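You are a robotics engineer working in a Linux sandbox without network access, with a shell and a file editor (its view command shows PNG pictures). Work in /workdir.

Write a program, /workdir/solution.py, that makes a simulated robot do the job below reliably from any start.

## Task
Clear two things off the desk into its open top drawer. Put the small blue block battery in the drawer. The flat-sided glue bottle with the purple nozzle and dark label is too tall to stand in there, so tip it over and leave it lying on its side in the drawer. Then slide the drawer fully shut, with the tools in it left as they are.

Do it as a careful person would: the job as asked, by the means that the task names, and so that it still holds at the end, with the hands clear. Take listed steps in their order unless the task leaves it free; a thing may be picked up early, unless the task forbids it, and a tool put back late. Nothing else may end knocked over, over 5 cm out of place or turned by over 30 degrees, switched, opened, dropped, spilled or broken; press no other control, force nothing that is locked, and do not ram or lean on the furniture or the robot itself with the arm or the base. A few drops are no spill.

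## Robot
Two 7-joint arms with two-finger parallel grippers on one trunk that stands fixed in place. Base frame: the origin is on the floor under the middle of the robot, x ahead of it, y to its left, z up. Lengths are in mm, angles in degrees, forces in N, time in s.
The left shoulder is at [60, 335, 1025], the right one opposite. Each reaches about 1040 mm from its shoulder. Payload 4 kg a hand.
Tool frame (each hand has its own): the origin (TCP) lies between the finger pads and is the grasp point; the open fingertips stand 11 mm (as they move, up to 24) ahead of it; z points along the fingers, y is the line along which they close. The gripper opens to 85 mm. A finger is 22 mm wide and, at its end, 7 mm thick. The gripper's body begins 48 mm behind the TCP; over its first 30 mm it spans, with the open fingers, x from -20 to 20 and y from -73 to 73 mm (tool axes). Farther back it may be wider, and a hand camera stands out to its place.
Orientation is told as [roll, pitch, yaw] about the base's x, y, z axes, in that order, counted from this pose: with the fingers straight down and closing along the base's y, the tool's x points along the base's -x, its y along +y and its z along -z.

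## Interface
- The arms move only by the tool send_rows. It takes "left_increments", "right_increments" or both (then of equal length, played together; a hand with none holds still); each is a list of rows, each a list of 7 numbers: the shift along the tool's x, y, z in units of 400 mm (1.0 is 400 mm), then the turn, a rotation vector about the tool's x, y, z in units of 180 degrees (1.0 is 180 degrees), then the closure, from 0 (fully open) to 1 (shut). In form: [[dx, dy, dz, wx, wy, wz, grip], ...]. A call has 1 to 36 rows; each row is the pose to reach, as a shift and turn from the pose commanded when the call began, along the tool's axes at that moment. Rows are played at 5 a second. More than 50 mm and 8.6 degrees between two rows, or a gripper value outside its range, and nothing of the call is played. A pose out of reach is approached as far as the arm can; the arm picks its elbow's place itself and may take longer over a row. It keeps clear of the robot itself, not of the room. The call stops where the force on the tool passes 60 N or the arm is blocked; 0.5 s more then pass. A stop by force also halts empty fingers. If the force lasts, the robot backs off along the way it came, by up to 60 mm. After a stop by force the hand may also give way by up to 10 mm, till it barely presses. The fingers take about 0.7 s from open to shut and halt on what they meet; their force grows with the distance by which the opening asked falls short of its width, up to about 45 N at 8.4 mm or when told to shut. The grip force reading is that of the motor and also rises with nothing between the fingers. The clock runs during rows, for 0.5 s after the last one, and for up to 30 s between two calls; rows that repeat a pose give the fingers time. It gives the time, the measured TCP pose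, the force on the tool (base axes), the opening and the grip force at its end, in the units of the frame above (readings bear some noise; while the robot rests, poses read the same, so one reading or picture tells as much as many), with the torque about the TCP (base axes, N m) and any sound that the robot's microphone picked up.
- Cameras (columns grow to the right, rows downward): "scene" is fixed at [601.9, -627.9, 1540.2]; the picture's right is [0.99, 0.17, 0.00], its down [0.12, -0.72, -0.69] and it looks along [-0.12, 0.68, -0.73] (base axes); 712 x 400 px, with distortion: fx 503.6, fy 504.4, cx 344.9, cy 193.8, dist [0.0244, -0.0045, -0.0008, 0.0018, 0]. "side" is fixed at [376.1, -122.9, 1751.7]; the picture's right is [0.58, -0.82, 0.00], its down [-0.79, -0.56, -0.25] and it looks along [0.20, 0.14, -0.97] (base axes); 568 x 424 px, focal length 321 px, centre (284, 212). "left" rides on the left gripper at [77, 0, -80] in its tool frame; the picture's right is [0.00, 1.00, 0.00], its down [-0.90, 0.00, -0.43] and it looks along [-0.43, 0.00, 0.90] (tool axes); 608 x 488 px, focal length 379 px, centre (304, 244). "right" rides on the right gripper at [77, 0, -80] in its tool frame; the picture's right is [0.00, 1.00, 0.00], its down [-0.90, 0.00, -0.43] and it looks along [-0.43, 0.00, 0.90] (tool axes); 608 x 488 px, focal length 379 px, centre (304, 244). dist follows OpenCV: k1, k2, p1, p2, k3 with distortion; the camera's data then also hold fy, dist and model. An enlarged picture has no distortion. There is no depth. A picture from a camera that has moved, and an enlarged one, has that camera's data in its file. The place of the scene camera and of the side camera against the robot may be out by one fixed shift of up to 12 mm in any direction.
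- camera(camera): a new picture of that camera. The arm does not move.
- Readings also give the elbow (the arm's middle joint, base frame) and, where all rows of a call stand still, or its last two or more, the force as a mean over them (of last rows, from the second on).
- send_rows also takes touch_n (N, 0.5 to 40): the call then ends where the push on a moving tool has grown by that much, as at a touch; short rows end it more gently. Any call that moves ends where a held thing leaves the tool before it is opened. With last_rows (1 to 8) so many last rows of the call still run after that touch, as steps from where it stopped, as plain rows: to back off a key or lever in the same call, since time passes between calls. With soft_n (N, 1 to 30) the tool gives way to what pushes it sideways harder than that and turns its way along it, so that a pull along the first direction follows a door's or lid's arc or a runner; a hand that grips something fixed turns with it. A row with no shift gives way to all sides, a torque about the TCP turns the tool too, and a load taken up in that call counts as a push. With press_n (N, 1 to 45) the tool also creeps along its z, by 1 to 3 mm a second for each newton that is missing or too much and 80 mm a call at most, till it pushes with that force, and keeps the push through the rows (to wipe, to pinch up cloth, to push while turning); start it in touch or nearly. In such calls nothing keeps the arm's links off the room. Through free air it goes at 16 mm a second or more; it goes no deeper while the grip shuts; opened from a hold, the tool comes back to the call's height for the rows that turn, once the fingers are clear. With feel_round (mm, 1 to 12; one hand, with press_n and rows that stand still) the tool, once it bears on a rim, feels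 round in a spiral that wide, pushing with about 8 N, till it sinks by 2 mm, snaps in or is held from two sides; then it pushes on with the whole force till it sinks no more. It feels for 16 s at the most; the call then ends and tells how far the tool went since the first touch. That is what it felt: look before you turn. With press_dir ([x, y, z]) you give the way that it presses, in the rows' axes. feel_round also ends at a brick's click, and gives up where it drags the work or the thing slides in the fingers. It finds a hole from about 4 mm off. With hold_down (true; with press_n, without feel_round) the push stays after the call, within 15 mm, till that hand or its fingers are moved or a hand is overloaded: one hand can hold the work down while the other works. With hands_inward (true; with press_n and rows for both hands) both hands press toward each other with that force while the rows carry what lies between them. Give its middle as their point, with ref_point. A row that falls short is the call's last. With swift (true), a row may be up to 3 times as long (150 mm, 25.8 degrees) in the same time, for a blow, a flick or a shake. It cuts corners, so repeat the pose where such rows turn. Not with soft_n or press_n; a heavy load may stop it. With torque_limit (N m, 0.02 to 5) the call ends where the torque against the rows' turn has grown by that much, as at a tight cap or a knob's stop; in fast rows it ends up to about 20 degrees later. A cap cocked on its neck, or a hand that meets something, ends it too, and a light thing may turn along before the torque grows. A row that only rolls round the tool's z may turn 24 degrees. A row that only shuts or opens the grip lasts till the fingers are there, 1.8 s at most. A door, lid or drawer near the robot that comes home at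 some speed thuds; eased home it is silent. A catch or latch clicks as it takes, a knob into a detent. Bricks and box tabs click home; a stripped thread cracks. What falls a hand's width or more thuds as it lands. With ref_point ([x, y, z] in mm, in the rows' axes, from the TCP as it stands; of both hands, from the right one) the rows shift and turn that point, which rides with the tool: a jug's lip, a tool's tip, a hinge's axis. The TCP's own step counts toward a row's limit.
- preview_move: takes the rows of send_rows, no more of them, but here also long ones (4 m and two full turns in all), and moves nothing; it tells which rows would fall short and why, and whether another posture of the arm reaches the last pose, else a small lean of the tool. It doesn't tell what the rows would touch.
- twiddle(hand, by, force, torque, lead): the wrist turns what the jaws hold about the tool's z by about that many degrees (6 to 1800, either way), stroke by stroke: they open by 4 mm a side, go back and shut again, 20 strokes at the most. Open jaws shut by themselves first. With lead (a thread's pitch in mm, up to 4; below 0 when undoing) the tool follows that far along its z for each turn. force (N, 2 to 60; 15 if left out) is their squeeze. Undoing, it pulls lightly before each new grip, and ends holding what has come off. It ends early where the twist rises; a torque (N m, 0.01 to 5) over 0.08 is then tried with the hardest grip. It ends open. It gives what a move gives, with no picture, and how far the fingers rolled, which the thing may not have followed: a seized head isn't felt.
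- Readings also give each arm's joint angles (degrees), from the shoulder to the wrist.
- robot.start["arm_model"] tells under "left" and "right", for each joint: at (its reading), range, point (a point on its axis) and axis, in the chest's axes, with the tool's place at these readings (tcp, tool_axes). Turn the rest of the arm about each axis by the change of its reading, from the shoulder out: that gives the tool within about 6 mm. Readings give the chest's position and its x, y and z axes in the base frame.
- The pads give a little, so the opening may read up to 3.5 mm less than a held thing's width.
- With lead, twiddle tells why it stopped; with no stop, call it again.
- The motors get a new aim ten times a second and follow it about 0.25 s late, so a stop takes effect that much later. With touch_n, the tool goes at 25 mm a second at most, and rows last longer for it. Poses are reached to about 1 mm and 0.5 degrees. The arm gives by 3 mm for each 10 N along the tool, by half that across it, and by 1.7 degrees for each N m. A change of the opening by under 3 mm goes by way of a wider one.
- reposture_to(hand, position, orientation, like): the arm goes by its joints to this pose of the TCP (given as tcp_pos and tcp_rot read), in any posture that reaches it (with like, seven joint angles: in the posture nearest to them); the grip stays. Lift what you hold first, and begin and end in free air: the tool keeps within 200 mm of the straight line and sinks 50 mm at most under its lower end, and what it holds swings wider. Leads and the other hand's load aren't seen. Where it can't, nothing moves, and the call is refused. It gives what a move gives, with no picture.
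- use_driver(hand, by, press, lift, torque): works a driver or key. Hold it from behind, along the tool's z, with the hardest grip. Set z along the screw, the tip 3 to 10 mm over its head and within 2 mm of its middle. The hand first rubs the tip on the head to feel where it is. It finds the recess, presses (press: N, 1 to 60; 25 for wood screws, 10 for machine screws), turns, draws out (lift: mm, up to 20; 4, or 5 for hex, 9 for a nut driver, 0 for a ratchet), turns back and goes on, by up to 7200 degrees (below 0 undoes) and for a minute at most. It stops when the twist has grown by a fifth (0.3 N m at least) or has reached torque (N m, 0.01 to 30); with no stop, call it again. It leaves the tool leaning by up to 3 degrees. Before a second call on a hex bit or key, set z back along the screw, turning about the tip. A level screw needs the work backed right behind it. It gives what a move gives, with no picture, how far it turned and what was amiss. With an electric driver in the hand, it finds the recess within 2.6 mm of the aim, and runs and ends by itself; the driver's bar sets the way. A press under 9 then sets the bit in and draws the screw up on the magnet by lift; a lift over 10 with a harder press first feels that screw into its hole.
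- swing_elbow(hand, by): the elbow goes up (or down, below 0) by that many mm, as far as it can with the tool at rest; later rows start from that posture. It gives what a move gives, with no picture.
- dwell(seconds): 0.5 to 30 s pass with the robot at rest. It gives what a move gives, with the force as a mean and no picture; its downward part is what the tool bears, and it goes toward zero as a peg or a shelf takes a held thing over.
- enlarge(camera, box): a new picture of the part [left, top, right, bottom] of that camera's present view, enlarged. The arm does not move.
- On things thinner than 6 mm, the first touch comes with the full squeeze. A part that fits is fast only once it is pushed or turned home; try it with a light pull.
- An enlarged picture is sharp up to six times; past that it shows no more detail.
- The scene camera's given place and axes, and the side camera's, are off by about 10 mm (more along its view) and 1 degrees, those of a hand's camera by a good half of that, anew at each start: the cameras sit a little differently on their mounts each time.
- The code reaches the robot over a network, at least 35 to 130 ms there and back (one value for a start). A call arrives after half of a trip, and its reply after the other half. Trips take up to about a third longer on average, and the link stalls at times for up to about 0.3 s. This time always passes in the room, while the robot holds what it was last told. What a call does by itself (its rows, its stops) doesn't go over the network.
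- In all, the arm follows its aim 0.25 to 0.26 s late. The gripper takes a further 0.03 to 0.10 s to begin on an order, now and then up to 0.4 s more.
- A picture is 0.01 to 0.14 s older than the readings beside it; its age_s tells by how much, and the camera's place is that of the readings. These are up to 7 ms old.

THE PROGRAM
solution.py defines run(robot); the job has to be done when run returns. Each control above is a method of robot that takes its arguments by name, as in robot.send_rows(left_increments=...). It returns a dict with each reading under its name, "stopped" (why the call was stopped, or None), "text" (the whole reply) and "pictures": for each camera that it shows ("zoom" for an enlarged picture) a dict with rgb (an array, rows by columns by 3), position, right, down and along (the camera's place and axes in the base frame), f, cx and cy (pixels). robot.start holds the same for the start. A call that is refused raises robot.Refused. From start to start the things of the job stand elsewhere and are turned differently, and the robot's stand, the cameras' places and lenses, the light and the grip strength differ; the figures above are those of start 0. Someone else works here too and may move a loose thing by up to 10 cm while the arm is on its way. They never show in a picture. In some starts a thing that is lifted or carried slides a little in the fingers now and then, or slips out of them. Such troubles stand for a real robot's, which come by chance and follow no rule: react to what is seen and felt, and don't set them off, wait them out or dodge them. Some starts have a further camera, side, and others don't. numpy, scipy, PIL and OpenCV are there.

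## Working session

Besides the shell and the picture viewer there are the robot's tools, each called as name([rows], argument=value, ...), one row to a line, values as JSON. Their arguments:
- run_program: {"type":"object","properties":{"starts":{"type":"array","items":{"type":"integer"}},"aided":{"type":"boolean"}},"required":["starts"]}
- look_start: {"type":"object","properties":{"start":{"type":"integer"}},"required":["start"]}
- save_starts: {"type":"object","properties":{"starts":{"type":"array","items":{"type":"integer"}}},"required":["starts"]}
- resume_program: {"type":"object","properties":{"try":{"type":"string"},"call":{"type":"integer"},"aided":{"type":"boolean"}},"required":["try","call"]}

Start 0 reads:
t: 0.0
left_tcp_pos: [490.9, 233.0, 1062.4]
left_tcp_rot: [0.0, 0.0, 0.0]
left_wrist_force: [0.2, 0.7, 0.2]
left_torque: [-0.02, 0.01, 0.02]
left_finger_gap: 85.0
left_finger_force: 0.1
left_joint angles: [-2.2, 19.8, -21.3, 80.8, 7.2, 80.8, 160.9]
left_elbow: [200.6, 342.1, 1422.9]
right_tcp_pos: [415.7, -196.7, 1072.7]
right_tcp_rot: [0.1, -0.1, 0.0]
right_wrist_force: [0.3, -0.1, -0.4]
right_torque: [0.02, 0.06, 0.01]
right_finger_gap: 84.9
right_finger_force: 0.1
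right_joint angles: [-18.5, 15.3, -50.5, 89.7, 11.9, 80.5, 147.1]
right_elbow: [157.7, -371.1, 1432.3]
chest position: [-0.3, -0.1, 1024.8]
chest axes: [[1.0, -0.0002, 0.0], [0.0002, 1.0, 0.0], [0.0, 0.0, 1.0]]
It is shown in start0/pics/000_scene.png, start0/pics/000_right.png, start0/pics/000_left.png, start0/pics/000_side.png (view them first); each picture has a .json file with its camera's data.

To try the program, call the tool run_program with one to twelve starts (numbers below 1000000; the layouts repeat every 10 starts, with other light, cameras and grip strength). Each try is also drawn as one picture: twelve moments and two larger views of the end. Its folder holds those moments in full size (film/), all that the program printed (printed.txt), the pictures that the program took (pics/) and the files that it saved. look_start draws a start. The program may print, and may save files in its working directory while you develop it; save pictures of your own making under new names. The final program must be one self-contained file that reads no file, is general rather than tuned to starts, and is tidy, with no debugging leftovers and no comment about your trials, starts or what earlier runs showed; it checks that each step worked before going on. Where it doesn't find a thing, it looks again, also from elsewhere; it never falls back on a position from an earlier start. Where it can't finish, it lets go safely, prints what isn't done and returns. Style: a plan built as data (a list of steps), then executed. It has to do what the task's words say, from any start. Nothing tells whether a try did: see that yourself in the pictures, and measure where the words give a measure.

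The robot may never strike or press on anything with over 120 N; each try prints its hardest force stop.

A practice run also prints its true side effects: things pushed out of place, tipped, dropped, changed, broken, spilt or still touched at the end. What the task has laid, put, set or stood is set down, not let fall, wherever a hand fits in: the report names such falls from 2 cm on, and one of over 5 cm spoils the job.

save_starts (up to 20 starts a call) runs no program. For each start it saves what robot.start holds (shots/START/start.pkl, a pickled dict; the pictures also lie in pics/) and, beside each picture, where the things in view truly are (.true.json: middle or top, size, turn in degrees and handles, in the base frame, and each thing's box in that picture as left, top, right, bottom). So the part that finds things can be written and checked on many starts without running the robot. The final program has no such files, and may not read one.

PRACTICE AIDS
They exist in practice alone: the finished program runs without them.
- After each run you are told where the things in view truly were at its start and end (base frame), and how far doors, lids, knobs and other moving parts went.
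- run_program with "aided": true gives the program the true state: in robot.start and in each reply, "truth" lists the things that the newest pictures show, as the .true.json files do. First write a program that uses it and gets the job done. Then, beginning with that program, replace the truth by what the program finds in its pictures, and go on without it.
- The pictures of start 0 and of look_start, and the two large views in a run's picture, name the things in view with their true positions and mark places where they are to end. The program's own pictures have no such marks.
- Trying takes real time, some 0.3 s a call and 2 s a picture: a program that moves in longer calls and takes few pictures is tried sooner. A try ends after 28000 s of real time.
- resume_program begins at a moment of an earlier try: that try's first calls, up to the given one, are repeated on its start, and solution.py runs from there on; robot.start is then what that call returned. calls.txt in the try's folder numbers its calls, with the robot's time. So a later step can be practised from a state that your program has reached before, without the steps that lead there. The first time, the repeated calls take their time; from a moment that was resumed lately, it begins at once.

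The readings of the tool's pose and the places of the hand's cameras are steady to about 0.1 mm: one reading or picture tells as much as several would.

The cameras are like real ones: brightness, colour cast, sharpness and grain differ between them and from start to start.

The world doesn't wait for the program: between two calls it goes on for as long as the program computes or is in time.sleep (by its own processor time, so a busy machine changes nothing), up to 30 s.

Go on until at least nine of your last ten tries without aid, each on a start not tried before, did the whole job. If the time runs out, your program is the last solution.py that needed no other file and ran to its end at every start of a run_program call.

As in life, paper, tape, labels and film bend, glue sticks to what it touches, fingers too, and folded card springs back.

```bash
cd /workdir; ls -laR . | head -50; cat start0/pics/*.json; nproc; python3 -V
```

```text
.:
total 16
drwxr-xr-x  4 agent agent 4096 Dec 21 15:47 .
drwxr-xr-x 22 root  root  4096 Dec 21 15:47 ..
drwxr-xr-x  2 agent agent 4096 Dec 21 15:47 pics
drwxr-xr-x  3 agent agent 4096 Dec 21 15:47 start0

./pics:
total 8
drwxr-xr-x 2 agent agent 4096 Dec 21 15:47 .
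drwxr-xr-x 4 agent agent 4096 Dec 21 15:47 ..

./start0:
total 12
drwxr-xr-x 3 agent agent 4096 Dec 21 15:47 .
drwxr-xr-x 4 agent agent 4096 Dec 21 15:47 ..
drwxr-xr-x 2 agent agent 4096 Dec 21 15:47 pics

./start0/pics:
total 1404
drwxr-xr-x 2 agent agent   4096 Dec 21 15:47 .
drwxr-xr-x 3 agent agent   4096 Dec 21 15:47 ..
-rw-r--r-- 1 agent agent    195 Jan  1  1970 000_left.json
-rw-r--r-- 1 agent agent 356472 Jan  1  1970 000_left.png
-rw-r--r-- 1 agent agent    195 Jan  1  1970 000_right.json
-rw-r--r-- 1 agent agent 328590 Jan  1  1970 000_right.png
-rw-r--r-- 1 agent agent    275 Jan  1  1970 000_scene.json
-rw-r--r-- 1 agent agent 369642 Jan  1  1970 000_scene.png
-rw-r--r-- 1 agent agent    196 Jan  1  1970 000_side.json
-rw-r--r-- 1 agent agent 346401 Jan  1  1970 000_side.png
{"position": [413.8, 233.8, 1142.6], "right": [0.0013, 1.0, -0.0008], "down": [0.9021, -0.0008, 0.4315], "along": [0.4315, -0.0013, -0.9021], "f": 379.1, "cx": 304.0, "cy": 244.0, "age_s": 0.099}{"position": [339.7, -197.2, 1152.5], "right": [0.0016, 1.0, 0.0004], "down": [0.9015, -0.0016, 0.4327], "along": [0.4327, -0.0004, -0.9015], "f": 379.1, "cx": 304.0, "cy": 244.0, "age_s": 0.088}{"position": [601.9, -627.9, 1540.2], "right": [0.9855, 0.1697, 0.0], "down": [0.1235, -0.7171, -0.6859], "along": [-0.1164, 0.6759, -0.7277], "f": 503.6, "cx": 344.9, "cy": 193.8, "fy": 504.4, "dist": [0.0244, -0.0045, -0.0008, 0.0018, 0], "model": "radial", "age_s": 0.076}{"position": [376.1, -122.9, 1751.7], "right": [0.576, -0.8175, 0.0], "down": [-0.7924, -0.5583, -0.2457], "along": [0.2009, 0.1415, -0.9693], "f": 321.2, "cx": 284.0, "cy": 212.0, "age_s": 0.096}2
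Python 3.13.15
```

View /workdir/start0/pics/000_scene.png

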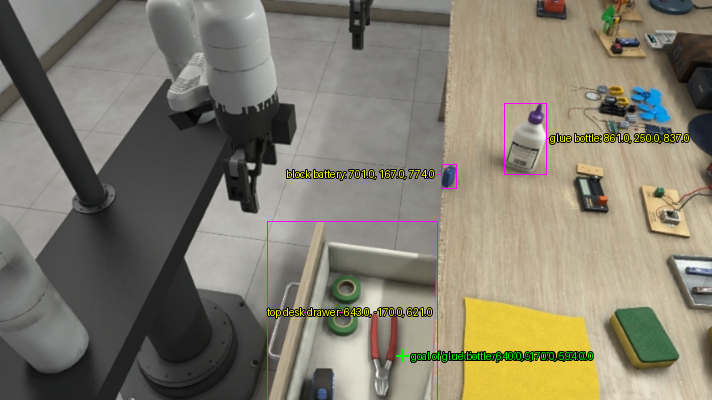

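View /workdir/start0/pics/000_right.png

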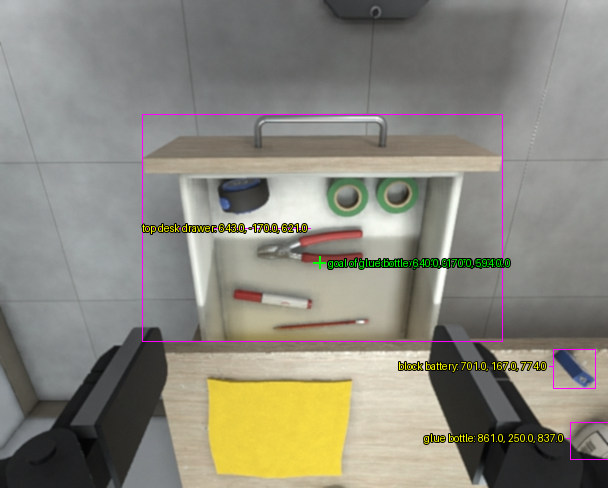

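View /workdir/start0/pics/000_left.png

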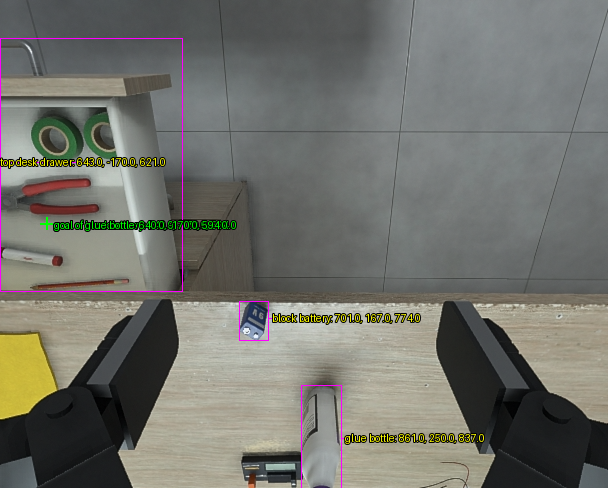

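View /workdir/start0/pics/000_side.png

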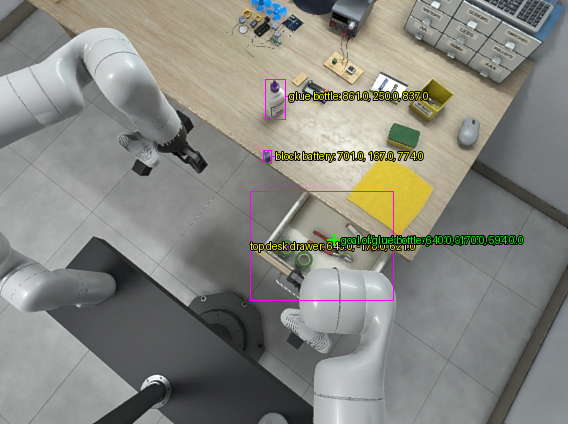

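save_starts(starts=[0,1,2,3,4,5,6,7,8,9,10,11,12,13,14,15,16,17,18,19])

```text
shots/0: start.pkl, pics/000_scene.true.json, pics/000_right.true.json, pics/000_left.true.json, pics/000_side.true.json
shots/1: start.pkl, pics/000_scene.true.json, pics/000_right.true.json, pics/000_left.true.json, pics/000_side.true.json
shots/2: start.pkl, pics/000_scene.true.json, pics/000_right.true.json, pics/000_left.true.json, pics/000_side.true.json
shots/3: start.pkl, pics/000_scene.true.json, pics/000_right.true.json, pics/000_left.true.json, pics/000_side.true.json
shots/4: start.pkl, pics/000_scene.true.json, pics/000_right.true.json, pics/000_left.true.json, pics/000_side.true.json
shots/5: start.pkl, pics/000_scene.true.json, pics/000_right.true.json, pics/000_left.true.json, pics/000_side.true.json
shots/6: start.pkl, pics/000_scene.true.json, pics/000_right.true.json, pics/000_left.true.json, pics/000_side.true.json
shots/7: start.pkl, pics/000_scene.true.json, pics/000_right.true.json, pics/000_left.true.json, pics/000_side.true.json
shots/8: start.pkl, pics/000_scene.true.json, pics/000_right.true.json, pics/000_left.true.json, pics/000_side.true.json
shots/9: start.pkl, pics/000_scene.true.json, pics/000_right.true.json, pics/000_left.true.json, pics/000_side.true.json
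shots/10: start.pkl, pics/000_scene.true.json, pics/000_right.true.json, pics/000_left.true.json, pics/000_side.true.json
shots/11: start.pkl, pics/000_scene.true.json, pics/000_right.true.json, pics/000_left.true.json, pics/000_side.true.json
shots/12: start.pkl, pics/000_scene.true.json, pics/000_right.true.json, pics/000_left.true.json, pics/000_side.true.json
shots/13: start.pkl, pics/000_scene.true.json, pics/000_right.true.json, pics/000_left.true.json, pics/000_side.true.json
shots/14: start.pkl, pics/000_scene.true.json, pics/000_right.true.json, pics/000_left.true.json, pics/000_side.true.json
shots/15: start.pkl, pics/000_scene.true.json, pics/000_right.true.json, pics/000_left.true.json, pics/000_side.true.json
shots/16: start.pkl, pics/000_scene.true.json, pics/000_right.true.json, pics/000_left.true.json, pics/000_side.true.json
shots/17: start.pkl, pics/000_scene.true.json, pics/000_right.true.json, pics/000_left.true.json, pics/000_side.true.json
shots/18: start.pkl, pics/000_scene.true.json, pics/000_right.true.json, pics/000_left.true.json, pics/000_side.true.json
shots/19: start.pkl, pics/000_scene.true.json, pics/000_right.true.json, pics/000_left.true.json, pics/000_side.true.json
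```

```bash
cd /workdir; ls shots/0 shots/0/pics; cat shots/0/pics/000_scene.true.json; echo; python3 -c "
import pickle,pprint
d=pickle.load(open('shots/0/start.pkl','rb'))
for k,v in d.items():
    if k=='pictures':
        for c,p in v.items(): print(c,{a:(b if a!='rgb' else b.shape) for a,b in p.items()})
    else: print(k); pprint.pprint(v)
"
```

```text
shots/0:
pics
start.pkl

shots/0/pics:
000_left.json
000_left.png
000_left.true.json
000_right.json
000_right.png
000_right.true.json
000_scene.json
000_scene.png
000_scene.true.json
000_side.json
000_side.png
000_side.true.json
{"time_s": 0.0, "things": [{"name": "block battery", "centre": [701.0, 167.0, 774.0], "size": [26.0, 18.0, 48.0], "yaw": -126.0, "tilt": 0, "foot_top_z": [750.0, 798.0], "box": [441, 164, 456, 188]}, {"name": "top desk drawer floor", "top": [640.0, -170.0, 594.0], "size": [320.0, 340.0], "yaw": -90.0}, {"name": "glue bottle", "centre": [861.0, 250.0, 837.0], "size": [66.0, 42.0, 175.0], "yaw": 162.0, "tilt": 0, "foot_top_z": [750.0, 925.0], "box": [504, 103, 546, 174]}, {"name": "top desk drawer", "centre": [643.0, -170.0, 621.0], "handles": [[395.0, -170.0, 660.0]], "moves": "slides", "axis": [-1.0, 0.0, 0.0], "now": 300.0, "shut_open": [0.0, 380.0], "box": [267, 221, 437, 402]}]}
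stopped
None
text
('t: 0.0\n'
 'left_tcp_pos: [490.9, 233.0, 1062.4]\n'
 'left_tcp_rot: [0.0, 0.0, 0.0]\n'
 'left_wrist_force: [0.2, 0.7, 0.2]\n'
 'left_torque: [-0.02, 0.01, 0.02]\n'
 'left_finger_gap: 85.0\n'
 'left_finger_force: 0.1\n'
 'left_joint angles: [-2.2, 19.8, -21.3, 80.8, 7.2, 80.8, 160.9]\n'
 'left_elbow: [200.6, 342.1, 1422.9]\n'
 'right_tcp_pos: [415.7, -196.7, 1072.7]\n'
 'right_tcp_rot: [0.1, -0.1, 0.0]\n'
 'right_wrist_force: [0.3, -0.1, -0.4]\n'
 'right_torque: [0.02, 0.06, 0.01]\n'
 'right_finger_gap: 84.9\n'
 'right_finger_force: 0.1\n'
 'right_joint angles: [-18.5, 15.3, -50.5, 89.7, 11.9, 80.5, 147.1]\n'
 'right_elbow: [157.7, -371.1, 1432.3]\n'
 'chest position: [-0.3, -0.1, 1024.8]\n'
 'chest axes: [[1.0, -0.0002, 0.0], [0.0002, 1.0, 0.0], [0.0, 0.0, 1.0]]')
t
0.0
left_tcp_pos
[490.9, 233.0, 1062.4]
left_tcp_rot
[0.0, 0.0, 0.0]
left_wrist_force
[0.2, 0.7, 0.2]
left_torque
[-0.02, 0.01, 0.02]
left_finger_gap
85.0
left_finger_force
0.1
left_joint angles
[-2.2, 19.8, -21.3, 80.8, 7.2, 80.8, 160.9]
left_elbow
[200.6, 342.1, 1422.9]
right_tcp_pos
[415.7, -196.7, 1072.7]
right_tcp_rot
[0.1, -0.1, 0.0]
right_wrist_force
[0.3, -0.1, -0.4]
right_torque
[0.02, 0.06, 0.01]
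right_finger_gap
84.9
right_finger_force
0.1
right_joint angles
[-18.5, 15.3, -50.5, 89.7, 11.9, 80.5, 147.1]
right_elbow
[157.7, -371.1, 1432.3]
chest position
[-0.3, -0.1, 1024.8]
chest axes
[[1.0, -0.0002, 0.0], [0.0002, 1.0, 0.0], [0.0, 0.0, 1.0]]
scene {'position': array([ 601.9, -627.9, 1540.2]), 'right': array([0.9855, 0.1697, 0.    ]), 'down': array([ 0.1235, -0.7171, -0.6859]), 'along': array([-0.1164,  0.6759, -0.7277]), 'f': 503.6, 'cx': 344.9, 'cy': 193.8, 'fy': 504.4, 'dist': array([ 0.0244, -0.0045, -0.0008,  0.0018,  0.    ]), 'model': 'radial', 'age_s': 0.076, 'rgb': (400, 712, 3)}
right {'position': array([ 339.7, -197.2, 1152.5]), 'right': array([1.6e-03, 1.0e+00, 4.0e-04]), 'down': array([ 0.9015, -0.0016,  0.4327]), 'along': array([ 4.327e-01, -4.000e-04, -9.015e-01]), 'f': 379.1, 'cx': 304.0, 'cy': 244.0, 'age_s': 0.088, 'rgb': (488, 608, 3)}
left {'position': array([ 413.8,  233.8, 1142.6]), 'right': array([ 1.3e-03,  1.0e+00, -8.0e-04]), 'down': array([ 9.021e-01, -8.000e-04,  4.315e-01]), 'along': array([ 0.4315, -0.0013, -0.9021]), 'f': 379.1, 'cx': 304.0, 'cy': 244.0, 'age_s': 0.099, 'rgb': (488, 608, 3)}
side {'position': array([ 376.1, -122.9, 1751.7]), 'right': array([ 0.576 , -0.8175,  0.    ]), 'down': array([-0.7924, -0.5583, -0.2457]), 'along': array([ 0.2009,  0.1415, -0.9693]), 'f': 321.2, 'cx': 284.0, 'cy': 212.0, 'age_s': 0.096, 'rgb': (424, 568, 3)}
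arm_model
{'left': {'at': [-2.21, 19.76, -21.34, 80.79, 7.16, 80.78, 160.88],
          'axis': [[0.0, 0.0, -1.0],
                   [-0.0386, 0.9993, 0.0],
                   [0.3379, 0.013, 0.9411],
                   [0.3063, 0.9439, -0.1231],
                   [0.9326, -0.3235, -0.1603],
                   [0.3277, 0.9448, 0.0],
                   [0.0, 0.0, -1.0]],
          'point': [[60.0, 330.0, -128.4],
                    [59.8, 335.4, 0.0],
                    [130.6, 344.5, 198.0],
                    [199.8, 341.2, 396.8],
                    [392.2, 267.8, 364.1],
                    [490.9, 233.3, 347.2],
                    [490.9, 233.2, 179.7]],
          'range': [[-175.0, 175.0],
                    [-126.0, 126.0],
                    [-175.0, 175.0],
                    [2.0, 145.0],
                    [-175.0, 175.0],
                    [-117.0, 117.0],
                    [-175.0, 175.0]],
          'slides': [False, False, False, False, False, False, False],
          'tcp': [490.8, 233.2, 37.7],
          'tool_axes': [[-1.0, 0.0002, 0.0],
                        [0.0002, 1.0, 0.0],
                        [0.0, 0.0, -1.0]]},
 'right': {'at': [-18.53, 15.3, -50.47, 89.7, 11.9, 80.53, 147.08],
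           'axis': [[0.0, 0.0, 1.0],
                    [0.3178, 0.9482, 0.0],
                    [-0.2502, 0.0838, -0.9646],
                    [-0.5031, 0.8399, 0.2035],
                    [-0.8285, -0.5357, 0.1629],
                    [-0.543, 0.8398, 0.0001],
                    [-0.0013, -0.001, 1.0]],
           'point': [[60.0, -330.0, -128.4],
                     [58.3, -335.1, 0.0],
                     [108.9, -358.8, 202.9],
                     [158.3, -371.1, 407.1],
                     [327.8, -254.0, 374.5],
                     [415.5, -197.2, 357.2],
                     [415.6, -196.8, 189.8]],
           'range': [[-175.0, 175.0],
                     [-126.0, 126.0],
                     [-175.0, 175.0],
                     [2.0, 145.0],
                     [-175.0, 175.0],
                     [-117.0, 117.0],
                     [-175.0, 175.0]],
           'slides': [False, False, False, False, False, False, False],
           'tcp': [415.8, -196.7, 47.7],
           'tool_axes': [[-1.0, 0.0006, -0.0013],
                         [0.0006, 1.0, 0.001],
                         [0.0013, 0.001, -1.0]]}}
```

```bash
cd /workdir; python3 -c "
import pickle,json,glob
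for s in range(20):
    d=pickle.load(open(f'shots/{s}/start.pkl','rb'))
    print(s,list(d['pictures']),d['left_tcp_pos'],d['right_tcp_pos'],d['chest position'],d['pictures']['scene']['position'])
    seen={}
    for f in glob.glob(f'shots/{s}/pics/*.true.json'):
        j=json.load(open(f))
        for t in (j if isinstance(j,list) else j.get('things',j)):
            seen[t['name']]={k:v for k,v in t.items() if k not in('box','name')}
    for k,v in seen.items(): print('    ',k,v)
"
```

```text
0 ['scene', 'right', 'left', 'side'] [490.9, 233.0, 1062.4] [415.7, -196.7, 1072.7] [-0.3, -0.1, 1024.8] [ 601.9 -627.9 1540.2]
     block battery {'centre': [701.0, 167.0, 774.0], 'size': [26.0, 18.0, 48.0], 'yaw': -126.0, 'tilt': 0, 'foot_top_z': [750.0, 798.0]}
     top desk drawer floor {'top': [640.0, -170.0, 594.0], 'size': [320.0, 340.0], 'yaw': -90.0}
     glue bottle {'centre': [861.0, 250.0, 837.0], 'size': [66.0, 42.0, 175.0], 'yaw': 162.0, 'tilt': 0, 'foot_top_z': [750.0, 925.0]}
     top desk drawer {'centre': [643.0, -170.0, 621.0], 'handles': [[395.0, -170.0, 660.0]], 'moves': 'slides', 'axis': [-1.0, 0.0, 0.0], 'now': 300.0, 'shut_open': [0.0, 380.0]}
1 ['scene', 'right', 'left', 'side'] [496.3, 220.4, 980.5] [427.4, -169.6, 1057.7] [0.1, -0.1, 1024.8] [ 512.3 -748.6 1407.6]
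     block battery {'centre': [864.0, 205.0, 774.0], 'size': [26.0, 18.0, 48.0], 'yaw': -78.0, 'tilt': 0, 'foot_top_z': [750.0, 798.0]}
     top desk drawer floor {'top': [640.0, -120.0, 594.0], 'size': [320.0, 340.0], 'yaw': -90.0}
     glue bottle {'centre': [784.0, 188.0, 837.0], 'size': [66.0, 42.0, 175.0], 'yaw': 144.0, 'tilt': 0, 'foot_top_z': [750.0, 925.0]}
     top desk drawer {'centre': [643.0, -120.0, 621.0], 'handles': [[395.0, -120.0, 660.0]], 'moves': 'slides', 'axis': [-1.0, 0.0, 0.0], 'now': 300.0, 'shut_open': [0.0, 380.0]}
     insulating tape {'centre': [510.0, 0.0, 603.0], 'size': [62.0, 62.0, 19.0], 'yaw': -90.0, 'tilt': 0, 'foot_top_z': [594.0, 613.0]}
     tape measure {'centre': [505.0, -230.0, 627.0], 'size': [72.0, 32.0, 67.0], 'yaw': -82.0, 'tilt': 1, 'foot_top_z': [594.0, 661.0]}
2 ['scene', 'right', 'left', 'side'] [485.6, 243.9, 1066.7] [495.6, -223.9, 1031.4] [0.1, 0.1, 1024.6] [ 580.2 -657.4 1472.3]
     block battery {'centre': [896.0, 196.0, 774.0], 'size': [26.0, 18.0, 48.0], 'yaw': -12.0, 'tilt': 0, 'foot_top_z': [750.0, 798.0]}
     top desk drawer floor {'top': [640.0, -120.0, 594.0], 'size': [320.0, 340.0], 'yaw': -90.0}
     glue bottle {'centre': [875.0, 284.0, 837.0], 'size': [66.0, 42.0, 175.0], 'yaw': 23.0, 'tilt': 0, 'foot_top_z': [750.0, 925.0]}
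     top desk drawer {'centre': [643.0, -120.0, 621.0], 'handles': [[395.0, -120.0, 660.0]], 'moves': 'slides', 'axis': [-1.0, 0.0, 0.0], 'now': 300.0, 'shut_open': [0.0, 380.0]}
     tape measure {'centre': [505.0, -230.0, 627.0], 'size': [72.0, 32.0, 67.0], 'yaw': -82.0, 'tilt': 1, 'foot_top_z': [594.0, 661.0]}
     microfibre cloth {'centre': [842.0, -182.0, 753.0], 'corners': [[945.0, -81.0, 754.0], [739.0, -75.0, 753.0], [733.0, -279.0, 753.0], [939.0, -286.0, 753.0]], 'top_z': 754.0}
3 ['scene', 'right', 'left', 'side'] [508.0, 193.2, 986.6] [429.8, -164.0, 1059.0] [0.1, -0.0, 1024.8] [ 369.5 -638.5 1529.9]
     block battery {'centre': [904.0, 222.0, 774.0], 'size': [26.0, 18.0, 48.0], 'yaw': -88.0, 'tilt': 0, 'foot_top_z': [750.0, 798.0]}
     top desk drawer floor {'top': [640.0, -120.0, 594.0], 'size': [320.0, 340.0], 'yaw': -90.0}
     glue bottle {'centre': [776.0, 130.0, 837.0], 'size': [66.0, 42.0, 175.0], 'yaw': 137.0, 'tilt': 0, 'foot_top_z': [750.0, 925.0]}
     top desk drawer {'centre': [643.0, -120.0, 621.0], 'handles': [[395.0, -120.0, 660.0]], 'moves': 'slides', 'axis': [-1.0, 0.0, 0.0], 'now': 300.0, 'shut_open': [0.0, 380.0]}
     insulating tape {'centre': [510.0, 0.0, 603.0], 'size': [62.0, 62.0, 19.0], 'yaw': -90.0, 'tilt': 0, 'foot_top_z': [594.0, 613.0]}
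     tape measure {'centre': [505.0, -230.0, 627.0], 'size': [72.0, 32.0, 67.0], 'yaw': -82.0, 'tilt': 1, 'foot_top_z': [594.0, 661.0]}
4 ['scene', 'right', 'left', 'side'] [470.9, 271.0, 1007.4] [442.4, -125.2, 1048.9] [-0.1, 0.0, 1024.8] [ 476.5 -635.2 1451.3]
     block battery {'centre': [908.0, 327.0, 774.0], 'size': [26.0, 18.0, 48.0], 'yaw': -161.0, 'tilt': 0, 'foot_top_z': [750.0, 798.0]}
     top desk drawer floor {'top': [640.0, -120.0, 594.0], 'size': [320.0, 340.0], 'yaw': -90.0}
     glue bottle {'centre': [741.0, 415.0, 837.0], 'size': [66.0, 42.0, 175.0], 'yaw': 134.0, 'tilt': 0, 'foot_top_z': [750.0, 925.0]}
     top desk drawer {'centre': [643.0, -120.0, 621.0], 'handles': [[395.0, -120.0, 660.0]], 'moves': 'slides', 'axis': [-1.0, 0.0, 0.0], 'now': 300.0, 'shut_open': [0.0, 380.0]}
     tape measure {'centre': [505.0, -230.0, 627.0], 'size': [72.0, 32.0, 67.0], 'yaw': -82.0, 'tilt': 1, 'foot_top_z': [594.0, 661.0]}
5 ['scene', 'right', 'left', 'side'] [483.7, 247.6, 1070.9] [502.6, -207.2, 1005.2] [0.1, -0.1, 1024.8] [  46.2  703.5 1297.7]
     block battery {'centre': [778.0, 143.0, 774.0], 'size': [26.0, 18.0, 48.0], 'yaw': -95.0, 'tilt': 0, 'foot_top_z': [750.0, 798.0]}
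     top desk drawer floor {'top': [590.0, -120.0, 594.0], 'size': [320.0, 340.0], 'yaw': -90.0}
     glue bottle {'centre': [813.0, 291.0, 837.0], 'size': [66.0, 42.0, 175.0], 'yaw': -4.0, 'tilt': 0, 'foot_top_z': [750.0, 925.0]}
     top desk drawer {'centre': [593.0, -120.0, 621.0], 'handles': [[345.0, -120.0, 660.0]], 'moves': 'slides', 'axis': [-1.0, 0.0, 0.0], 'now': 300.0, 'shut_open': [0.0, 380.0]}
     tape measure {'centre': [455.0, -230.0, 627.0], 'size': [72.0, 32.0, 67.0], 'yaw': -82.0, 'tilt': 1, 'foot_top_z': [594.0, 661.0]}
     microfibre cloth {'centre': [792.0, -182.0, 753.0], 'corners': [[895.0, -81.0, 754.0], [689.0, -75.0, 753.0], [683.0, -279.0, 753.0], [889.0, -286.0, 753.0]], 'top_z': 754.0}
     pliers {'centre': [547.0, -132.0, 602.0], 'size': [173.0, 40.0, 16.0], 'yaw': -86.0, 'tilt': 1, 'foot_top_z': [592.0, 611.0], 'handles': [[552.0, -91.0, 601.0]]}
     insulating tape {'centre': [465.0, -75.0, 603.0], 'size': [62.0, 62.0, 19.0], 'yaw': -50.0, 'tilt': 0, 'foot_top_z': [594.0, 613.0]}
     marker pen {'centre': [650.0, -195.0, 603.0], 'size': [135.0, 20.0, 18.0], 'yaw': -100.0, 'tilt': 0, 'foot_top_z': [594.0, 612.0]}
6 ['scene', 'right', 'left', 'side'] [432.8, 155.9, 1059.1] [441.8, -128.3, 1052.4] [-0.0, -0.1, 1024.9] [ 755.  -803.4 1324. ]
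     block battery {'centre': [635.0, 246.0, 774.0], 'size': [26.0, 18.0, 48.0], 'yaw': -37.0, 'tilt': 0, 'foot_top_z': [750.0, 798.0]}
     top desk drawer floor {'top': [750.0, -56.0, 594.0], 'size': [320.0, 340.0], 'yaw': -45.0}
     glue bottle {'centre': [730.0, 146.0, 837.0], 'size': [66.0, 42.0, 175.0], 'yaw': -139.0, 'tilt': 0, 'foot_top_z': [750.0, 925.0]}
     top desk drawer {'centre': [752.0, -54.0, 621.0], 'handles': [[576.0, -230.0, 660.0]], 'moves': 'slides', 'axis': [-0.71, -0.71, 0.0], 'now': 300.0, 'shut_open': [0.0, 380.0]}
7 ['scene', 'right', 'left', 'side'] [498.3, 563.7, 997.3] [375.4, 24.0, 1009.1] [-0.0, 0.0, 1024.7] [ 733.2 -107.  1601. ]
     block battery {'centre': [482.0, 769.0, 774.0], 'size': [26.0, 18.0, 48.0], 'yaw': 174.0, 'tilt': 0, 'foot_top_z': [750.0, 798.0]}
     top desk drawer floor {'top': [573.0, 332.0, 594.0], 'size': [320.0, 340.0], 'yaw': -45.0}
     glue bottle {'centre': [519.0, 522.0, 837.0], 'size': [66.0, 42.0, 175.0], 'yaw': 69.0, 'tilt': 0, 'foot_top_z': [750.0, 925.0]}
     top desk drawer {'centre': [575.0, 335.0, 621.0], 'handles': [[400.0, 159.0, 660.0]], 'moves': 'slides', 'axis': [-0.71, -0.71, 0.0], 'now': 300.0, 'shut_open': [0.0, 380.0]}
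     battery tester {'centre': [682.0, 739.0, 764.0], 'size': [96.0, 48.0, 28.0], 'yaw': -42.0, 'tilt': 0, 'foot_top_z': [750.0, 778.0]}
     tester slider {'centre': [713.0, 725.0, 773.0], 'handles': [[716.0, 722.0, 775.0]], 'moves': 'slides', 'axis': [-0.74, 0.67, 0.0], 'now': -0.0, 'shut_open': [0.0, 14.0]}
     drilled plywood offcut {'centre': [634.0, 802.0, 754.0], 'size': [54.0, 28.0, 8.0], 'yaw': 37.0, 'tilt': 0, 'foot_top_z': [750.0, 758.0]}
     microfibre cloth {'centre': [760.0, 432.0, 753.0], 'corners': [[761.0, 575.0, 754.0], [611.0, 435.0, 753.0], [751.0, 286.0, 753.0], [901.0, 427.0, 753.0]], 'top_z': 754.0}
     sponge {'centre': [841.0, 615.0, 766.0], 'corners': [[895.0, 619.0, 753.0], [818.0, 664.0, 753.0], [788.0, 612.0, 753.0], [865.0, 567.0, 779.0]], 'top_z': 782.0}
     tape measure {'centre': [555.0, 159.0, 627.0], 'size': [72.0, 32.0, 67.0], 'yaw': -37.0, 'tilt': 1, 'foot_top_z': [594.0, 661.0]}
     pencil {'centre': [651.0, 424.0, 598.0], 'size': [172.0, 8.0, 8.0], 'yaw': -40.0, 'tilt': 0, 'foot_top_z': [594.0, 602.0]}
8 ['scene', 'right', 'left', 'side'] [544.6, 311.2, 981.2] [521.2, -154.0, 979.0] [0.1, -0.1, 1024.7] [ 439.5 -500.3 1574.7]
     block battery {'centre': [718.0, 140.0, 774.0], 'size': [26.0, 18.0, 48.0], 'yaw': 158.0, 'tilt': 0, 'foot_top_z': [750.0, 798.0]}
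     top desk drawer floor {'top': [640.0, -70.0, 594.0], 'size': [320.0, 340.0], 'yaw': -90.0}
     glue bottle {'centre': [799.0, 200.0, 837.0], 'size': [66.0, 42.0, 175.0], 'yaw': -22.0, 'tilt': 0, 'foot_top_z': [750.0, 925.0]}
     top desk drawer {'centre': [643.0, -70.0, 621.0], 'handles': [[395.0, -70.0, 660.0]], 'moves': 'slides', 'axis': [-1.0, 0.0, 0.0], 'now': 300.0, 'shut_open': [0.0, 380.0]}
     tape measure {'centre': [505.0, -180.0, 627.0], 'size': [72.0, 32.0, 67.0], 'yaw': -82.0, 'tilt': 1, 'foot_top_z': [594.0, 661.0]}
     pliers {'centre': [597.0, -82.0, 602.0], 'size': [173.0, 40.0, 16.0], 'yaw': -86.0, 'tilt': 1, 'foot_top_z': [592.0, 611.0], 'handles': [[602.0, -41.0, 601.0]]}
     microfibre cloth {'centre': [842.0, -132.0, 753.0], 'corners': [[945.0, -31.0, 754.0], [739.0, -25.0, 753.0], [733.0, -229.0, 753.0], [939.0, -236.0, 753.0]], 'top_z': 754.0}
     insulating tape {'centre': [510.0, 50.0, 603.0], 'size': [62.0, 62.0, 19.0], 'yaw': -90.0, 'tilt': 0, 'foot_top_z': [594.0, 613.0]}
     marker pen {'centre': [700.0, -145.0, 603.0], 'size': [135.0, 20.0, 18.0], 'yaw': -100.0, 'tilt': 0, 'foot_top_z': [594.0, 612.0]}
9 ['scene', 'right', 'left', 'side'] [528.4, 127.4, 1016.5] [489.4, -236.3, 981.3] [0.0, 0.1, 1024.8] [  471.2 -1033.5  1648.5]
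     block battery {'centre': [659.0, -56.0, 774.0], 'size': [26.0, 18.0, 48.0], 'yaw': -173.0, 'tilt': 0, 'foot_top_z': [750.0, 798.0]}
     top desk drawer floor {'top': [590.0, -170.0, 594.0], 'size': [320.0, 340.0], 'yaw': -90.0}
     glue bottle {'centre': [848.0, 195.0, 837.0], 'size': [66.0, 42.0, 175.0], 'yaw': -64.0, 'tilt': 0, 'foot_top_z': [750.0, 925.0]}
     top desk drawer {'centre': [593.0, -170.0, 621.0], 'handles': [[345.0, -170.0, 660.0]], 'moves': 'slides', 'axis': [-1.0, 0.0, 0.0], 'now': 300.0, 'shut_open': [0.0, 380.0]}
     tape measure {'centre': [455.0, -280.0, 627.0], 'size': [72.0, 32.0, 67.0], 'yaw': -82.0, 'tilt': 1, 'foot_top_z': [594.0, 661.0]}
     microfibre cloth {'centre': [792.0, -232.0, 753.0], 'corners': [[895.0, -131.0, 754.0], [689.0, -125.0, 753.0], [683.0, -329.0, 753.0], [889.0, -336.0, 753.0]], 'top_z': 754.0}
     pliers {'centre': [547.0, -182.0, 602.0], 'size': [173.0, 40.0, 16.0], 'yaw': -86.0, 'tilt': 1, 'foot_top_z': [592.0, 611.0], 'handles': [[552.0, -141.0, 601.0]]}
     insulating tape {'centre': [460.0, -50.0, 603.0], 'size': [62.0, 62.0, 19.0], 'yaw': -90.0, 'tilt': 0, 'foot_top_z': [594.0, 613.0]}
     marker pen {'centre': [650.0, -245.0, 603.0], 'size': [135.0, 20.0, 18.0], 'yaw': -100.0, 'tilt': 0, 'foot_top_z': [594.0, 612.0]}
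     pencil {'centre': [710.0, -160.0, 598.0], 'size': [172.0, 8.0, 8.0], 'yaw': -85.0, 'tilt': 0, 'foot_top_z': [594.0, 602.0]}
10 ['scene', 'right', 'left', 'side'] [509.4, 189.1, 1011.2] [429.0, -165.8, 1057.9] [-0.0, -0.2, 1024.8] [  596.6 -1099.6  1524.9]
     block battery {'centre': [701.0, 167.0, 774.0], 'size': [26.0, 18.0, 48.0], 'yaw': -126.0, 'tilt': 0, 'foot_top_z': [750.0, 798.0]}
     top desk drawer floor {'top': [640.0, -170.0, 594.0], 'size': [320.0, 340.0], 'yaw': -90.0}
     glue bottle {'centre': [861.0, 250.0, 837.0], 'size': [66.0, 42.0, 175.0], 'yaw': 162.0, 'tilt': 0, 'foot_top_z': [750.0, 925.0]}
     top desk drawer {'centre': [643.0, -170.0, 621.0], 'handles': [[395.0, -170.0, 660.0]], 'moves': 'slides', 'axis': [-1.0, 0.0, 0.0], 'now': 300.0, 'shut_open': [0.0, 380.0]}
11 ['scene', 'right', 'left', 'side'] [429.2, 164.5, 1065.4] [431.2, -159.6, 1066.3] [-0.0, -0.1, 1024.6] [ 425.6 -593.4 1558.5]
     block battery {'centre': [864.0, 205.0, 774.0], 'size': [26.0, 18.0, 48.0], 'yaw': -78.0, 'tilt': 0, 'foot_top_z': [750.0, 798.0]}
     top desk drawer floor {'top': [640.0, -120.0, 594.0], 'size': [320.0, 340.0], 'yaw': -90.0}
     glue bottle {'centre': [784.0, 188.0, 837.0], 'size': [66.0, 42.0, 175.0], 'yaw': 144.0, 'tilt': 0, 'foot_top_z': [750.0, 925.0]}
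     top desk drawer {'centre': [643.0, -120.0, 621.0], 'handles': [[395.0, -120.0, 660.0]], 'moves': 'slides', 'axis': [-1.0, 0.0, 0.0], 'now': 300.0, 'shut_open': [0.0, 380.0]}
12 ['scene', 'right', 'left', 'side'] [474.2, 265.5, 1065.5] [416.8, -194.1, 1079.7] [-0.0, -0.1, 1024.7] [ 403.9 -560.3 1553.6]
     block battery {'centre': [896.0, 196.0, 774.0], 'size': [26.0, 18.0, 48.0], 'yaw': -12.0, 'tilt': 0, 'foot_top_z': [750.0, 798.0]}
     top desk drawer floor {'top': [640.0, -120.0, 594.0], 'size': [320.0, 340.0], 'yaw': -90.0}
     glue bottle {'centre': [875.0, 284.0, 837.0], 'size': [66.0, 42.0, 175.0], 'yaw': 23.0, 'tilt': 0, 'foot_top_z': [750.0, 925.0]}
     top desk drawer {'centre': [643.0, -120.0, 621.0], 'handles': [[395.0, -120.0, 660.0]], 'moves': 'slides', 'axis': [-1.0, 0.0, 0.0], 'now': 300.0, 'shut_open': [0.0, 380.0]}
13 ['scene', 'right', 'left', 'side'] [403.5, 654.9, 1045.3] [406.9, -213.6, 1083.8] [0.0, -0.3, 1024.8] [ 365.8 -477.6 1604.2]
     block battery {'centre': [904.0, 222.0, 774.0], 'size': [26.0, 18.0, 48.0], 'yaw': -88.0, 'tilt': 0, 'foot_top_z': [750.0, 798.0]}
     top desk drawer floor {'top': [640.0, -120.0, 594.0], 'size': [320.0, 340.0], 'yaw': -90.0}
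     glue bottle {'centre': [776.0, 130.0, 837.0], 'size': [66.0, 42.0, 175.0], 'yaw': 137.0, 'tilt': 0, 'foot_top_z': [750.0, 925.0]}
     top desk drawer {'centre': [643.0, -120.0, 621.0], 'handles': [[395.0, -120.0, 660.0]], 'moves': 'slides', 'axis': [-1.0, 0.0, 0.0], 'now': 300.0, 'shut_open': [0.0, 380.0]}
14 ['scene', 'right', 'left', 'side'] [461.7, 286.5, 1068.9] [448.1, -103.4, 1050.8] [0.1, 0.1, 1024.7] [ 504.5 -699.2 1873.1]
     block battery {'centre': [908.0, 327.0, 774.0], 'size': [26.0, 18.0, 48.0], 'yaw': -161.0, 'tilt': 0, 'foot_top_z': [750.0, 798.0]}
     top desk drawer floor {'top': [640.0, -120.0, 594.0], 'size': [320.0, 340.0], 'yaw': -90.0}
     glue bottle {'centre': [741.0, 415.0, 837.0], 'size': [66.0, 42.0, 175.0], 'yaw': 134.0, 'tilt': 0, 'foot_top_z': [750.0, 925.0]}
     top desk drawer {'centre': [643.0, -120.0, 621.0], 'handles': [[395.0, -120.0, 660.0]], 'moves': 'slides', 'axis': [-1.0, 0.0, 0.0], 'now': 300.0, 'shut_open': [0.0, 380.0]}
     tape measure {'centre': [505.0, -230.0, 627.0], 'size': [72.0, 32.0, 67.0], 'yaw': -82.0, 'tilt': 1, 'foot_top_z': [594.0, 661.0]}
15 ['scene', 'right', 'left', 'side'] [484.7, 245.5, 999.0] [424.2, -177.2, 1083.1] [0.0, 0.0, 1024.7] [ 352.3 -576.  1545.2]
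     block battery {'centre': [778.0, 143.0, 774.0], 'size': [26.0, 18.0, 48.0], 'yaw': -95.0, 'tilt': 0, 'foot_top_z': [750.0, 798.0]}
     top desk drawer floor {'top': [590.0, -120.0, 594.0], 'size': [320.0, 340.0], 'yaw': -90.0}
     glue bottle {'centre': [813.0, 291.0, 837.0], 'size': [66.0, 42.0, 175.0], 'yaw': -3.0, 'tilt': 0, 'foot_top_z': [750.0, 925.0]}
     top desk drawer {'centre': [593.0, -120.0, 621.0], 'handles': [[345.0, -120.0, 660.0]], 'moves': 'slides', 'axis': [-1.0, 0.0, 0.0], 'now': 300.0, 'shut_open': [0.0, 380.0]}
16 ['scene', 'right', 'left', 'side'] [512.5, 182.0, 1007.1] [434.0, -152.6, 1060.3] [-0.0, -0.0, 1024.9] [ 983.  -444.3 1553.3]
     block battery {'centre': [635.0, 246.0, 774.0], 'size': [26.0, 18.0, 48.0], 'yaw': -37.0, 'tilt': 0, 'foot_top_z': [750.0, 798.0]}
     top desk drawer floor {'top': [750.0, -57.0, 594.0], 'size': [320.0, 340.0], 'yaw': -45.0}
     glue bottle {'centre': [730.0, 146.0, 837.0], 'size': [66.0, 42.0, 175.0], 'yaw': -139.0, 'tilt': 0, 'foot_top_z': [750.0, 925.0]}
     top desk drawer {'centre': [752.0, -54.0, 621.0], 'handles': [[576.0, -230.0, 660.0]], 'moves': 'slides', 'axis': [-0.71, -0.71, 0.0], 'now': 300.0, 'shut_open': [0.0, 380.0]}
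     battery tester {'centre': [779.0, 430.0, 764.0], 'size': [96.0, 48.0, 28.0], 'yaw': -42.0, 'tilt': 0, 'foot_top_z': [750.0, 778.0]}
     tester slider {'centre': [809.0, 416.0, 773.0], 'handles': [[813.0, 413.0, 775.0]], 'moves': 'slides', 'axis': [-0.74, 0.67, 0.0], 'now': -0.0, 'shut_open': [0.0, 14.0]}
17 ['scene', 'right', 'left', 'side'] [432.1, 454.2, 1065.9] [376.3, 4.9, 1018.2] [0.1, -0.2, 1024.9] [-115.8  965.1 1284. ]
     block battery {'centre': [482.0, 769.0, 774.0], 'size': [26.0, 18.0, 48.0], 'yaw': 174.0, 'tilt': 0, 'foot_top_z': [750.0, 798.0]}
     top desk drawer floor {'top': [573.0, 332.0, 594.0], 'size': [320.0, 340.0], 'yaw': -45.0}
     glue bottle {'centre': [519.0, 522.0, 837.0], 'size': [66.0, 42.0, 175.0], 'yaw': 69.0, 'tilt': 0, 'foot_top_z': [750.0, 925.0]}
     top desk drawer {'centre': [575.0, 335.0, 621.0], 'handles': [[400.0, 159.0, 660.0]], 'moves': 'slides', 'axis': [-0.71, -0.71, 0.0], 'now': 300.0, 'shut_open': [0.0, 380.0]}
18 ['scene', 'right', 'left', 'side'] [512.2, 181.3, 976.9] [520.0, -157.6, 1024.7] [0.0, 0.0, 1024.9] [ 380.4 -772.2 1269.6]
     block battery {'centre': [718.0, 140.0, 774.0], 'size': [26.0, 18.0, 48.0], 'yaw': 158.0, 'tilt': 0, 'foot_top_z': [750.0, 798.0]}
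     top desk drawer floor {'top': [640.0, -70.0, 594.0], 'size': [320.0, 340.0], 'yaw': -90.0}
     glue bottle {'centre': [799.0, 200.0, 837.0], 'size': [66.0, 42.0, 175.0], 'yaw': -22.0, 'tilt': 0, 'foot_top_z': [750.0, 925.0]}
     top desk drawer {'centre': [643.0, -70.0, 621.0], 'handles': [[395.0, -70.0, 660.0]], 'moves': 'slides', 'axis': [-1.0, 0.0, 0.0], 'now': 300.0, 'shut_open': [0.0, 380.0]}
     insulating tape {'centre': [515.0, -25.0, 603.0], 'size': [62.0, 62.0, 19.0], 'yaw': -50.0, 'tilt': 0, 'foot_top_z': [594.0, 613.0]}
     tape measure {'centre': [505.0, -180.0, 627.0], 'size': [72.0, 32.0, 67.0], 'yaw': -82.0, 'tilt': 1, 'foot_top_z': [594.0, 661.0]}
     microfibre cloth {'centre': [842.0, -132.0, 753.0], 'corners': [[945.0, -31.0, 754.0], [739.0, -25.0, 753.0], [733.0, -229.0, 753.0], [939.0, -236.0, 753.0]], 'top_z': 754.0}
     pliers {'centre': [597.0, -82.0, 602.0], 'size': [173.0, 40.0, 16.0], 'yaw': -86.0, 'tilt': 1, 'foot_top_z': [592.0, 611.0], 'handles': [[602.0, -41.0, 601.0]]}
19 ['scene', 'right', 'left', 'side'] [449.8, 95.7, 1058.0] [560.5, -281.2, 980.5] [-0.0, 0.1, 1024.7] [ 121.2 -476.1 1573.7]
     block battery {'centre': [659.0, -56.0, 774.0], 'size': [26.0, 18.0, 48.0], 'yaw': -173.0, 'tilt': 0, 'foot_top_z': [750.0, 798.0]}
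     top desk drawer floor {'top': [590.0, -170.0, 594.0], 'size': [320.0, 340.0], 'yaw': -90.0}
     glue bottle {'centre': [848.0, 195.0, 837.0], 'size': [66.0, 42.0, 175.0], 'yaw': -64.0, 'tilt': 0, 'foot_top_z': [750.0, 925.0]}
     top desk drawer {'centre': [593.0, -170.0, 621.0], 'handles': [[345.0, -170.0, 660.0]], 'moves': 'slides', 'axis': [-1.0, 0.0, 0.0], 'now': 300.0, 'shut_open': [0.0, 380.0]}
     microfibre cloth {'centre': [792.0, -232.0, 753.0], 'corners': [[895.0, -131.0, 754.0], [689.0, -125.0, 753.0], [683.0, -329.0, 753.0], [889.0, -336.0, 753.0]], 'top_z': 754.0}
     tape measure {'centre': [455.0, -280.0, 627.0], 'size': [72.0, 32.0, 67.0], 'yaw': -82.0, 'tilt': 1, 'foot_top_z': [594.0, 661.0]}
     marker pen {'centre': [650.0, -245.0, 603.0], 'size': [135.0, 20.0, 18.0], 'yaw': -100.0, 'tilt': 0, 'foot_top_z': [594.0, 612.0]}
     pliers {'centre': [547.0, -182.0, 602.0], 'size': [173.0, 40.0, 16.0], 'yaw': -86.0, 'tilt': 1, 'foot_top_z': [592.0, 611.0], 'handles': [[552.0, -141.0, 601.0]]}
     insulating tape {'centre': [465.0, -125.0, 603.0], 'size': [62.0, 62.0, 19.0], 'yaw': -50.0, 'tilt': 0, 'foot_top_z': [594.0, 613.0]}
     pencil {'centre': [710.0, -160.0, 598.0], 'size': [172.0, 8.0, 8.0], 'yaw': -85.0, 'tilt': 0, 'foot_top_z': [594.0, 602.0]}
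```

```bash
cd /workdir; mkdir -p viz; cat > mont.py <<'E'
import pickle,sys,numpy as np,cv2
def mont(starts,out):
    rows=[]
    for s in starts:
        d=pickle.load(open(f'shots/{s}/start.pkl','rb'))
        ims=[]
        for c in ['scene','left','right','side']:
            if c in d['pictures']:
                im=d['pictures'][c]['rgb'][:,:,::-1]
                im=cv2.resize(im,(int(im.shape[1]*360/im.shape[0]),360))
            else: im=np.zeros((360,480,3),np.uint8)
            ims.append(im)
        r=np.hstack(ims); r=np.pad(r,((0,0),(0,max(0,2100-r.shape[1])),(0,0)))[:,:2100].copy()
        cv2.putText(r,str(s),(5,25),0,1,(0,255,255),2); rows.append(r)
    cv2.imwrite(out,np.vstack(rows))
if __name__=='__main__':
    mont([0,1,2,3],'viz/m0.png');mont([4,5,6,7],'viz/m1.png');mont([8,9,16,17],'viz/m2.png')
E
python3 mont.py
```

```text
(no output)
```

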